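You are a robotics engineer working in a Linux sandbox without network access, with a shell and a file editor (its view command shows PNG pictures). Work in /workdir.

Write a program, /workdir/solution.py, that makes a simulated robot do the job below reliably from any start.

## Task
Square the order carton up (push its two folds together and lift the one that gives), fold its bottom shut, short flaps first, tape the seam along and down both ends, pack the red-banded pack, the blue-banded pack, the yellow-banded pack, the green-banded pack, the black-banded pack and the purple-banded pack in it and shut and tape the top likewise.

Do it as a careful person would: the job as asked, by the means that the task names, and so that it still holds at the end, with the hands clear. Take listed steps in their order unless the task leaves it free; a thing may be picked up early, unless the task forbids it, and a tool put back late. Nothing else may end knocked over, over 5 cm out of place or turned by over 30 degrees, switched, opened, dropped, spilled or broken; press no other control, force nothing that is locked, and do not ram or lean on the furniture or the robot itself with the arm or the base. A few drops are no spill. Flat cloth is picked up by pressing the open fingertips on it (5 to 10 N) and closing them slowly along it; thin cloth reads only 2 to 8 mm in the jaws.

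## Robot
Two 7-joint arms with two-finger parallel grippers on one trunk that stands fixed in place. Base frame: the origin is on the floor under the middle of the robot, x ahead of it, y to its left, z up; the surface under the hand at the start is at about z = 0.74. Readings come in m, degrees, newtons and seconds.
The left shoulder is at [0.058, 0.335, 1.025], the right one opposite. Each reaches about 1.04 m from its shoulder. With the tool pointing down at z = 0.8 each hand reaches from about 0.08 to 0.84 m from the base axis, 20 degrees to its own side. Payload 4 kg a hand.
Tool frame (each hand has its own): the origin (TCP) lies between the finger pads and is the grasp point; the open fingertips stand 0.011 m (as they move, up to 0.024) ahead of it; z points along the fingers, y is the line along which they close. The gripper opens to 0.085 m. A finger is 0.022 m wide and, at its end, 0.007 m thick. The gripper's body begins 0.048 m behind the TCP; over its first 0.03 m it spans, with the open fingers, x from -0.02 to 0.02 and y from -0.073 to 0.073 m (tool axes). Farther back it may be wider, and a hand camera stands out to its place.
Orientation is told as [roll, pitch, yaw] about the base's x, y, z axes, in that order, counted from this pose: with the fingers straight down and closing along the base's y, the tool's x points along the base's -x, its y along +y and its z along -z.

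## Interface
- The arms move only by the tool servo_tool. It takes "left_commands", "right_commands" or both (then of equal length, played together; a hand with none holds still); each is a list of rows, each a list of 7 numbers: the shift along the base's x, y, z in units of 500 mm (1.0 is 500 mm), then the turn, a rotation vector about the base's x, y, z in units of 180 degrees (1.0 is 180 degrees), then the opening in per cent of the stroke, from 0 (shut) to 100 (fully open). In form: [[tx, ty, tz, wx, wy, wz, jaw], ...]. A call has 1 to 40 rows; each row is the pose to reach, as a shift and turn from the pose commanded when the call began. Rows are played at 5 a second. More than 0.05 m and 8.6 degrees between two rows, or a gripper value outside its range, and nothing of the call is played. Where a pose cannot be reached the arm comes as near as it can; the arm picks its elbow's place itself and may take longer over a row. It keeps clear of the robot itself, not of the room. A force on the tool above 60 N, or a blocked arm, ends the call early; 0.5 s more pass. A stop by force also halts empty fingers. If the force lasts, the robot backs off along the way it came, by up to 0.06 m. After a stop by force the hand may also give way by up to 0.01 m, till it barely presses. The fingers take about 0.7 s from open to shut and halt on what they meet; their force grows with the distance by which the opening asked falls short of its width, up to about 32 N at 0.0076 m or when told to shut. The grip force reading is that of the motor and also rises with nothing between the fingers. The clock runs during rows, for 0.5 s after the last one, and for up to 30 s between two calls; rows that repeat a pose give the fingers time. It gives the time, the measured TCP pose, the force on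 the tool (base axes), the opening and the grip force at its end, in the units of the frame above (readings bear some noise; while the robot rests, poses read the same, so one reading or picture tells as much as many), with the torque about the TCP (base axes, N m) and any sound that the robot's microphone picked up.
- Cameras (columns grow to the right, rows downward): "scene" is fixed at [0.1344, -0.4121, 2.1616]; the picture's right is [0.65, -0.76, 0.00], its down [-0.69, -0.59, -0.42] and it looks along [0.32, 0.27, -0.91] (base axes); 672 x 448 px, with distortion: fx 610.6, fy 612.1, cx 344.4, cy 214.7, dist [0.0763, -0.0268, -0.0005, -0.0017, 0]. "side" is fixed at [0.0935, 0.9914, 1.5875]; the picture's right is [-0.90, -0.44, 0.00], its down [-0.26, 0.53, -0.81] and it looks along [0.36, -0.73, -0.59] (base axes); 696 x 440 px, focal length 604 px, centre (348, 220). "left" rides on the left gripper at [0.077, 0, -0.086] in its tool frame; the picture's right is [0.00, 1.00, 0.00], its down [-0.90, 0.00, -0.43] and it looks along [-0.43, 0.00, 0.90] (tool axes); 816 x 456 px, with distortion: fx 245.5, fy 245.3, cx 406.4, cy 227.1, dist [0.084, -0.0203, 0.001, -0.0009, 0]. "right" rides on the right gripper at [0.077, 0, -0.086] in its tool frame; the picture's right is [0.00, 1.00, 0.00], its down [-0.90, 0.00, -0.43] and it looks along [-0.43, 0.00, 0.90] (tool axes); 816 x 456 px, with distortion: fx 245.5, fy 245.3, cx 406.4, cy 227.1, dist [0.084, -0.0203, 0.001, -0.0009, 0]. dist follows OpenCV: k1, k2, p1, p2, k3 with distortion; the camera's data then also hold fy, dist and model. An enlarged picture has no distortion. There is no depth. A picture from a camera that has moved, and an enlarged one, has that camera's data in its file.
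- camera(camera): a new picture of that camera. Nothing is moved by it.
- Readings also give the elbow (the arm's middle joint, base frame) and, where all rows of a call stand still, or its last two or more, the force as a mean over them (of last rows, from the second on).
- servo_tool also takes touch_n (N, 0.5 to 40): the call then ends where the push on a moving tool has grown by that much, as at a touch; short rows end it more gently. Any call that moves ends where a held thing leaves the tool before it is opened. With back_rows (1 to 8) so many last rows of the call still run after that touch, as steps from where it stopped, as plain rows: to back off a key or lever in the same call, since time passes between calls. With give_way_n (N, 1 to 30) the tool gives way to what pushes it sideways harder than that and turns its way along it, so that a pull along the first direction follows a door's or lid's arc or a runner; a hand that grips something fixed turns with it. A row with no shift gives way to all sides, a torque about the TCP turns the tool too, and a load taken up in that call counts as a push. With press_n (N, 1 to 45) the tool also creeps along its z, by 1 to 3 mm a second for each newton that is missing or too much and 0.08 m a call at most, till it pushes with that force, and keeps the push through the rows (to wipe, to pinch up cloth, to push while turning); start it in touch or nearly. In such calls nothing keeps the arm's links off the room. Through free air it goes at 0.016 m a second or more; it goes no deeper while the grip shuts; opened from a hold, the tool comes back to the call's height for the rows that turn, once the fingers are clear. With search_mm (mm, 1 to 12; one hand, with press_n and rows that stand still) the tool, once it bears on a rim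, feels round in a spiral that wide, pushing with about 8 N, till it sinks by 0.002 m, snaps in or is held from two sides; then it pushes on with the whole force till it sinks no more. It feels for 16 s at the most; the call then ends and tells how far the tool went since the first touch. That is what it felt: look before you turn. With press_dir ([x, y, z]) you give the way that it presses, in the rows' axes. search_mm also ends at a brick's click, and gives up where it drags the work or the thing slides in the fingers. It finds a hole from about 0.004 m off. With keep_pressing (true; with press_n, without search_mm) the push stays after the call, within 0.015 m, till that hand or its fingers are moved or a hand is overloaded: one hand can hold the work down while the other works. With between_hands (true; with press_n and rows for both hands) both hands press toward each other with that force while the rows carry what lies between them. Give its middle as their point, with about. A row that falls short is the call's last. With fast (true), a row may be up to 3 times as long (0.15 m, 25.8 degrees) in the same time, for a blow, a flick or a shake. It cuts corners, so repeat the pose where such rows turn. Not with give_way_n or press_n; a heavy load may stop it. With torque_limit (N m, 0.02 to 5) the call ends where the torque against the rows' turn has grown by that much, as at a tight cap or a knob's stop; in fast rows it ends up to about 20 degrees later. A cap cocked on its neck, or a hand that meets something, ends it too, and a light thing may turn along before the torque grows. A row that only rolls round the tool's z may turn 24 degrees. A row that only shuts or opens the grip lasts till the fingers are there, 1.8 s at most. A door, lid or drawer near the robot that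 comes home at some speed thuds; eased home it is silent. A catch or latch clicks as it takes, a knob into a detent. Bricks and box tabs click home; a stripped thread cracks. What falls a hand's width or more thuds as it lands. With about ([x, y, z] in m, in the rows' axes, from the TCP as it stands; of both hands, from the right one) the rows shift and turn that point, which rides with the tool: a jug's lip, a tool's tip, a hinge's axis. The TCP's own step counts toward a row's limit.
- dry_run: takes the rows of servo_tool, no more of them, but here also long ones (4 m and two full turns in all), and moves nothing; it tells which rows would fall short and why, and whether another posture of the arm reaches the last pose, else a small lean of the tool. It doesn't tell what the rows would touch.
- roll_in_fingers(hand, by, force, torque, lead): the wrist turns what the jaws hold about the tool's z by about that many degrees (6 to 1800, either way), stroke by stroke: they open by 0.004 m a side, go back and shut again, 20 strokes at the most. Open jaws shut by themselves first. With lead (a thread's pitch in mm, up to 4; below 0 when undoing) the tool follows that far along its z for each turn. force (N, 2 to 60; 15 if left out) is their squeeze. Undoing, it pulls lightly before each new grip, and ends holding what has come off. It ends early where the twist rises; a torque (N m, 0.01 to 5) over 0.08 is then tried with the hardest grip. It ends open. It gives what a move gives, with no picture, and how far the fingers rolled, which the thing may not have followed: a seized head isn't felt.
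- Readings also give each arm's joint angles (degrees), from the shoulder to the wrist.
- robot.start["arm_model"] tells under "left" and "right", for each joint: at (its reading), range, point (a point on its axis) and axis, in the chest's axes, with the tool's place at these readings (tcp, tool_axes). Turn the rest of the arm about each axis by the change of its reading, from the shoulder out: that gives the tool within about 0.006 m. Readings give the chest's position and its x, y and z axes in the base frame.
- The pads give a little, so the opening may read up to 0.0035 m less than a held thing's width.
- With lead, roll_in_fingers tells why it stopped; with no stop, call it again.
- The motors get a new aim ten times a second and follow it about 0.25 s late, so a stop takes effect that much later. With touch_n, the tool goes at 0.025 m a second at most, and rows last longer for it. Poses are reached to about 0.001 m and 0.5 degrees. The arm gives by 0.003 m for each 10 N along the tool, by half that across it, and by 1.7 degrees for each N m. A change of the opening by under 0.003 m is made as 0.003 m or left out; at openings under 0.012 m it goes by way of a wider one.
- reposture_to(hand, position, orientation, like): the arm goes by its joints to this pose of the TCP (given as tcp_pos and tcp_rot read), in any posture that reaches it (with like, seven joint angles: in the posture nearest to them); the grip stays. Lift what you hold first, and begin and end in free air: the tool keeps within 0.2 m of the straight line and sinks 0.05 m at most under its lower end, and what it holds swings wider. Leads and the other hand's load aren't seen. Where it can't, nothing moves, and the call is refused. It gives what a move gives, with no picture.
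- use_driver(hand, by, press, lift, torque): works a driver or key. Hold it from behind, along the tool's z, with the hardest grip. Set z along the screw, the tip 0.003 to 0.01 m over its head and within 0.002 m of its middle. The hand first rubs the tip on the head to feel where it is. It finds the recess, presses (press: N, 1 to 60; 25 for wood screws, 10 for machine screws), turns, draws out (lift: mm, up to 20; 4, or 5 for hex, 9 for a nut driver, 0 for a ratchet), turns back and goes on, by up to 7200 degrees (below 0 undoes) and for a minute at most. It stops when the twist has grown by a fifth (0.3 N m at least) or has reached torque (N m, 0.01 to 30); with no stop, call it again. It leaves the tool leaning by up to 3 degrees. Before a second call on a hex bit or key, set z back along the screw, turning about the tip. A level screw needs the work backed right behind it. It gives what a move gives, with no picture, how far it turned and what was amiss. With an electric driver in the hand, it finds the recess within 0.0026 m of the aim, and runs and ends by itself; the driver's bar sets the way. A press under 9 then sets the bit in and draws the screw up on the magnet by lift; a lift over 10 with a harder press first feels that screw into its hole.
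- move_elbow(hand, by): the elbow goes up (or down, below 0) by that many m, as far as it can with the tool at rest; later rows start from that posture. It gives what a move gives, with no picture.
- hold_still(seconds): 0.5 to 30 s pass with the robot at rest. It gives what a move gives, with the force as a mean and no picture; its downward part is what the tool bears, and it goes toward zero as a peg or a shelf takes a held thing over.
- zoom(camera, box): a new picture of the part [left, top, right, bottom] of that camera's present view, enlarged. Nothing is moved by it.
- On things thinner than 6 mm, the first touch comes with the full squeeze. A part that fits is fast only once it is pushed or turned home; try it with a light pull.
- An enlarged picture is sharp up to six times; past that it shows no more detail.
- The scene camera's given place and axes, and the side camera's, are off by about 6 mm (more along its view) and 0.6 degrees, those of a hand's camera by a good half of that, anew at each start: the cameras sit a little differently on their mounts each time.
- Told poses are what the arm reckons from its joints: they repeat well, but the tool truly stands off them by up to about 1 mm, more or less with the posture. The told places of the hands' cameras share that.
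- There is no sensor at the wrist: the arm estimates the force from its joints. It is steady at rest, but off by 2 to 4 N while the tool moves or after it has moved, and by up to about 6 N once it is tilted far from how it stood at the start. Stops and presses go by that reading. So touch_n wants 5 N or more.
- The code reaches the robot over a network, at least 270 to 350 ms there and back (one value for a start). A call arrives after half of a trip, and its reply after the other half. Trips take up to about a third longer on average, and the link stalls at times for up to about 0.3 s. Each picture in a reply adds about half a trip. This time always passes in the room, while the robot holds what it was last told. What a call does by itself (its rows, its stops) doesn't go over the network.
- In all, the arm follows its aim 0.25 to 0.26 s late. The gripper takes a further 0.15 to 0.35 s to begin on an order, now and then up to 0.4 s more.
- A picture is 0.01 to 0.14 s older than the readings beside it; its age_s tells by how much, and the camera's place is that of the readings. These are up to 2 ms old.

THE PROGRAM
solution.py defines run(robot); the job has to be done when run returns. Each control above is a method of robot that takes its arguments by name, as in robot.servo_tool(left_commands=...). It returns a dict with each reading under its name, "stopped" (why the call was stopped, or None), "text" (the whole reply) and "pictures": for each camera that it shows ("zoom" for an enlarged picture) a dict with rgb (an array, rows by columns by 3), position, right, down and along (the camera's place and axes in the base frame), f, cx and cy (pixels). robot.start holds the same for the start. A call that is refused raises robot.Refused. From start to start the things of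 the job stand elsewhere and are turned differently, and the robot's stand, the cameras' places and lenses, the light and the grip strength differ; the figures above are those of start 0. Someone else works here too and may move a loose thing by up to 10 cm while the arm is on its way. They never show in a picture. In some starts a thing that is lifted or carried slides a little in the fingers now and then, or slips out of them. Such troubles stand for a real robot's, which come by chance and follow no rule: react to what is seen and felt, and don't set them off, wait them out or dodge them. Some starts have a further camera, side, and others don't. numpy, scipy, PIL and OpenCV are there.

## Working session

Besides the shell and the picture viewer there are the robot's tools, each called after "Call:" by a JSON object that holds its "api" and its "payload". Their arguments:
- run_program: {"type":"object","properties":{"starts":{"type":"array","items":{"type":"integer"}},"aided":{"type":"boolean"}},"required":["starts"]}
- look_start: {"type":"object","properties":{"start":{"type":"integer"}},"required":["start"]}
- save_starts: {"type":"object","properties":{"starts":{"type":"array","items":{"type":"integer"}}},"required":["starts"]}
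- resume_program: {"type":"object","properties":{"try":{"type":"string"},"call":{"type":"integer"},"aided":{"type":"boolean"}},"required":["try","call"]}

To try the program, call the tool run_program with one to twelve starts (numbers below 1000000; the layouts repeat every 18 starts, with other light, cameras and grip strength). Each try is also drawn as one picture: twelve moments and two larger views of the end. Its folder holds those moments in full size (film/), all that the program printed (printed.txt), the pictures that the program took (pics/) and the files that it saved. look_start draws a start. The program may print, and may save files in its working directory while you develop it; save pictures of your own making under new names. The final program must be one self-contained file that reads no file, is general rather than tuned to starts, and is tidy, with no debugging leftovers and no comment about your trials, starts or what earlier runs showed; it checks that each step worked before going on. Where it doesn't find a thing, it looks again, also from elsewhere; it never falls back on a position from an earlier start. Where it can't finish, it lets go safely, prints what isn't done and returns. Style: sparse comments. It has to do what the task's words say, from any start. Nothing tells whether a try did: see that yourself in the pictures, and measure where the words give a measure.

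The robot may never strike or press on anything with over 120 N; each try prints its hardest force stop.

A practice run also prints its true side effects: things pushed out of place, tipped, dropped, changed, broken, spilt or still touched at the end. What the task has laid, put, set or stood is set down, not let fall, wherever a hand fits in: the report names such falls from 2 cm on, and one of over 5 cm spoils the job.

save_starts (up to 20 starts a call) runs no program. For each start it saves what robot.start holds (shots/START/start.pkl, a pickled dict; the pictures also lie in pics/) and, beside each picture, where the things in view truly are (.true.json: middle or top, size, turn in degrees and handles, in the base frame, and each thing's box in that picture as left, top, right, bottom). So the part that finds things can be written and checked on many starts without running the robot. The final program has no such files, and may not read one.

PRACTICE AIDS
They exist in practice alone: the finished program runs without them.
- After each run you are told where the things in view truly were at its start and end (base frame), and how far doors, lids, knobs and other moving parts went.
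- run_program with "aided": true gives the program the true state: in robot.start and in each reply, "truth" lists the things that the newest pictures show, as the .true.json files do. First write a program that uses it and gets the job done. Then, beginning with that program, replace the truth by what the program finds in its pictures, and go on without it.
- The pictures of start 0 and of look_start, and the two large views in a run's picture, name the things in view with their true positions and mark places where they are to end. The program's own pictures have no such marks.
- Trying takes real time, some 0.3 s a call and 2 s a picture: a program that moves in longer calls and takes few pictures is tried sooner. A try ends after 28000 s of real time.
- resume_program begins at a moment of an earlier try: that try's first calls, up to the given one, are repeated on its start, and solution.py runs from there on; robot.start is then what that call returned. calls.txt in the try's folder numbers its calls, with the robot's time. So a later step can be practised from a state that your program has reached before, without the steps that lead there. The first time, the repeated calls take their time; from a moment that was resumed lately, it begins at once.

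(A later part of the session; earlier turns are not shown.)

```bash
cd /workdir; for r in 009; do echo "-- $r"; sed -n '/^def run/,$p' runs/$r*/solution.py | tail -n +7 | head -20;  cat runs/$r*/printed.txt | cut -c1-120 | paste - - | cut -c1-170; done; cat runs/010*/printed.txt | paste - - | cut -c1-170; cat runs/012*/printed.txt | paste - - | cut -c1-150 | head -4
```

```text
-- 009
    b.go(left=L(0.14,0.745),right=R(-0.275,0.82))
    b.go(right=R(-0.276,0.745))
    for z in (0.742,0.741,0.740,0.739,0.738,0.737):
        b.go(left=L(0.14,z),right=R(-0.276,z)); print(z,[(round(b.pose(h)[0][2]-tip(80),4),b.force(h)[2]) for h in b.cmd])
    b.go(left=L(0.135,0.7438,8),right=R(-0.274,0.75,12))
    b.go(left=L(0.126,0.7438,8),right=R(-0.266,0.75,12),v=0.02); b.show('sq'); b.look()
    b.zoom_at('side',V(0.56,0.13,0.75),0.03,'s0')
    b.zoom_at('right',V(0.565,-0.27,0.75),0.02,'s1')
    for i in range(1,7):
        b.goo(left=L(0.126-0.001*i,0.7438,8),right=R(-0.266+0.001*i,0.75+0.008*i,12),v=0.03); b.show(i); b.look()
0.742 [(np.float64(0.7422), np.float64(-1.6)), (np.float64(0.7418), np.float64(-0.1))]	0.741 [(np.float64(0.7416), np.float64(-1.3)), (np.float64(0.7411), np.float64(0.9)
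0.74 [(np.float64(0.7402), np.float64(-1.5)), (np.float64(0.74), np.float64(1.3))]	0.739 [(np.float64(0.7401), np.float64(0.3)), (np.float64(0.74), np.float64(2.4))]
0.738 [(np.float64(0.7399), np.float64(2.4)), (np.float64(0.7399), np.float64(4.8))]	0.737 [(np.float64(0.7399), np.float64(4.1)), (np.float64(0.7398), np.float64(7.1))]
sq | l [596 142 759] F[ 1.6  2.6 -0.3] w68 | r [ 596 -283  764] F[-1.3 -3.   0.8] w68	  C  [0.596, 0.02, 0.742] -90.0 0 bw=178 lw=2
1 | l [596 142 759] F[0.9 3.7 0.1] w68 | r [ 595 -283  771] F[-0.2 -5.4 -1. ] w68	  C  [0.595, 0.02, 0.744] -90.0 1 bw=178 lw=2 rw=2
2 | l [596 142 759] F[ 1.6  4.5 -0.1] w68 | r [ 595 -282  780] F[-0.7 -4.6 -0.9] w68	  C  [0.595, 0.02, 0.746] -90.0 2 bw=178 lw=2 rw=2
3 | l [596 142 759] F[0.5 5.6 0.4] w68 | r [ 596 -282  788] F[ 0.4 -5.6 -2.4] w68	  C  [0.596, 0.019, 0.748] -90.0 3 bw=178 lw=2 rw=2
4 | l [596 142 759] F[1.7 6.3 0.2] w68 | r [ 596 -282  795] F[-0.3 -5.5 -2.3] w68	  C  [0.596, 0.019, 0.75] -90.0 4 bw=178 lw=2 rw=2
5 | l [596 142 759] F[0.7 7.2 0.8] w68 | r [ 596 -281  804] F[-0.4 -6.9 -1.5] w68	  C  [0.596, 0.02, 0.753] -90.0 6 bw=178 lw=2 rw=2
6 | l [596 141 759] F[0.8 8.4 0.8] w68 | r [ 596 -280  812] F[-0.1 -7.9 -0.8] w68	  C  [0.596, 0.019, 0.755] -90.0 7 bw=178 lw=2 rw=2
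1 | l [597 141 759] F[ 0.8 11.8  1. ] w68 | r [ 596 -281  812] F[  0.2 -10.4   0.4] w68	  C  [0.596, 0.019, 0.755] -90.0 7 bw=177.9 lw=2.1
2 | l [597 141 759] F[ 0.8 14.1  1.1] w68 | r [ 596 -281  812] F[ -0.1 -13.8   0.9] w68	  C  [0.596, 0.019, 0.755] -90.0 7 bw=177.9 lw=2.1
3 | l [597 141 759] F[ 0.3 17.6  2.3] w69 | r [ 596 -280  813] F[ -0.3 -13.5   1. ] w68	  C  [0.596, 0.016, 0.742] -90.0 0 bw=162.4 lw=17.6
4 | l [597 139 758] F[ 1.  16.3  1.6] w69 | r [ 596 -278  813] F[ -2.  -13.2   2.2] w68	  C  [0.596, 0.016, 0.742] -90.0 0 bw=162.4 lw=17.7
5 | l [597 139 758] F[-0.8 19.1  2.7] w69 | r [ 596 -278  813] F[ -2.6 -16.2   3. ] w69	  C  [0.596, 0.016, 0.742] -90.0 0 bw=162.2 lw=17.9
6 | l [597 139 758] F[-1.  20.1  2.7] w69 | r [ 597 -278  814] F[ -2.7 -18.4   3.6] w69	  C  [0.597, 0.016, 0.742] -90.0 0 bw=161.8 lw=18.2
  C  [0.595, -0.048, 0.742] -90.0 0 bw=57.8 lw=122.2 rw=122.2	130 | r [595 -41 898] F[-1.1 -1.6  2.7] w68
  C  [0.595, -0.045, 0.742] -90.0 0 bw=48.4 lw=131.6 rw=131.6	140 | r [598 -24 890] F[-2.7 -8.4 19. ] w70
  C  [0.598, -0.035, 0.742] -90.0 0 bw=45.0 lw=135.0 rw=135.0	  !resync right 0.0012 0.3 stopped in row 3 (right hand): the held thing left the tool; 
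130 | r [595 -42 898] F[-1.   0.7  1.4] w68	  C  [0.594, -0.046, 0.742] -90.0 0 bw=48.4 lw=131.6 rw=131.6
```

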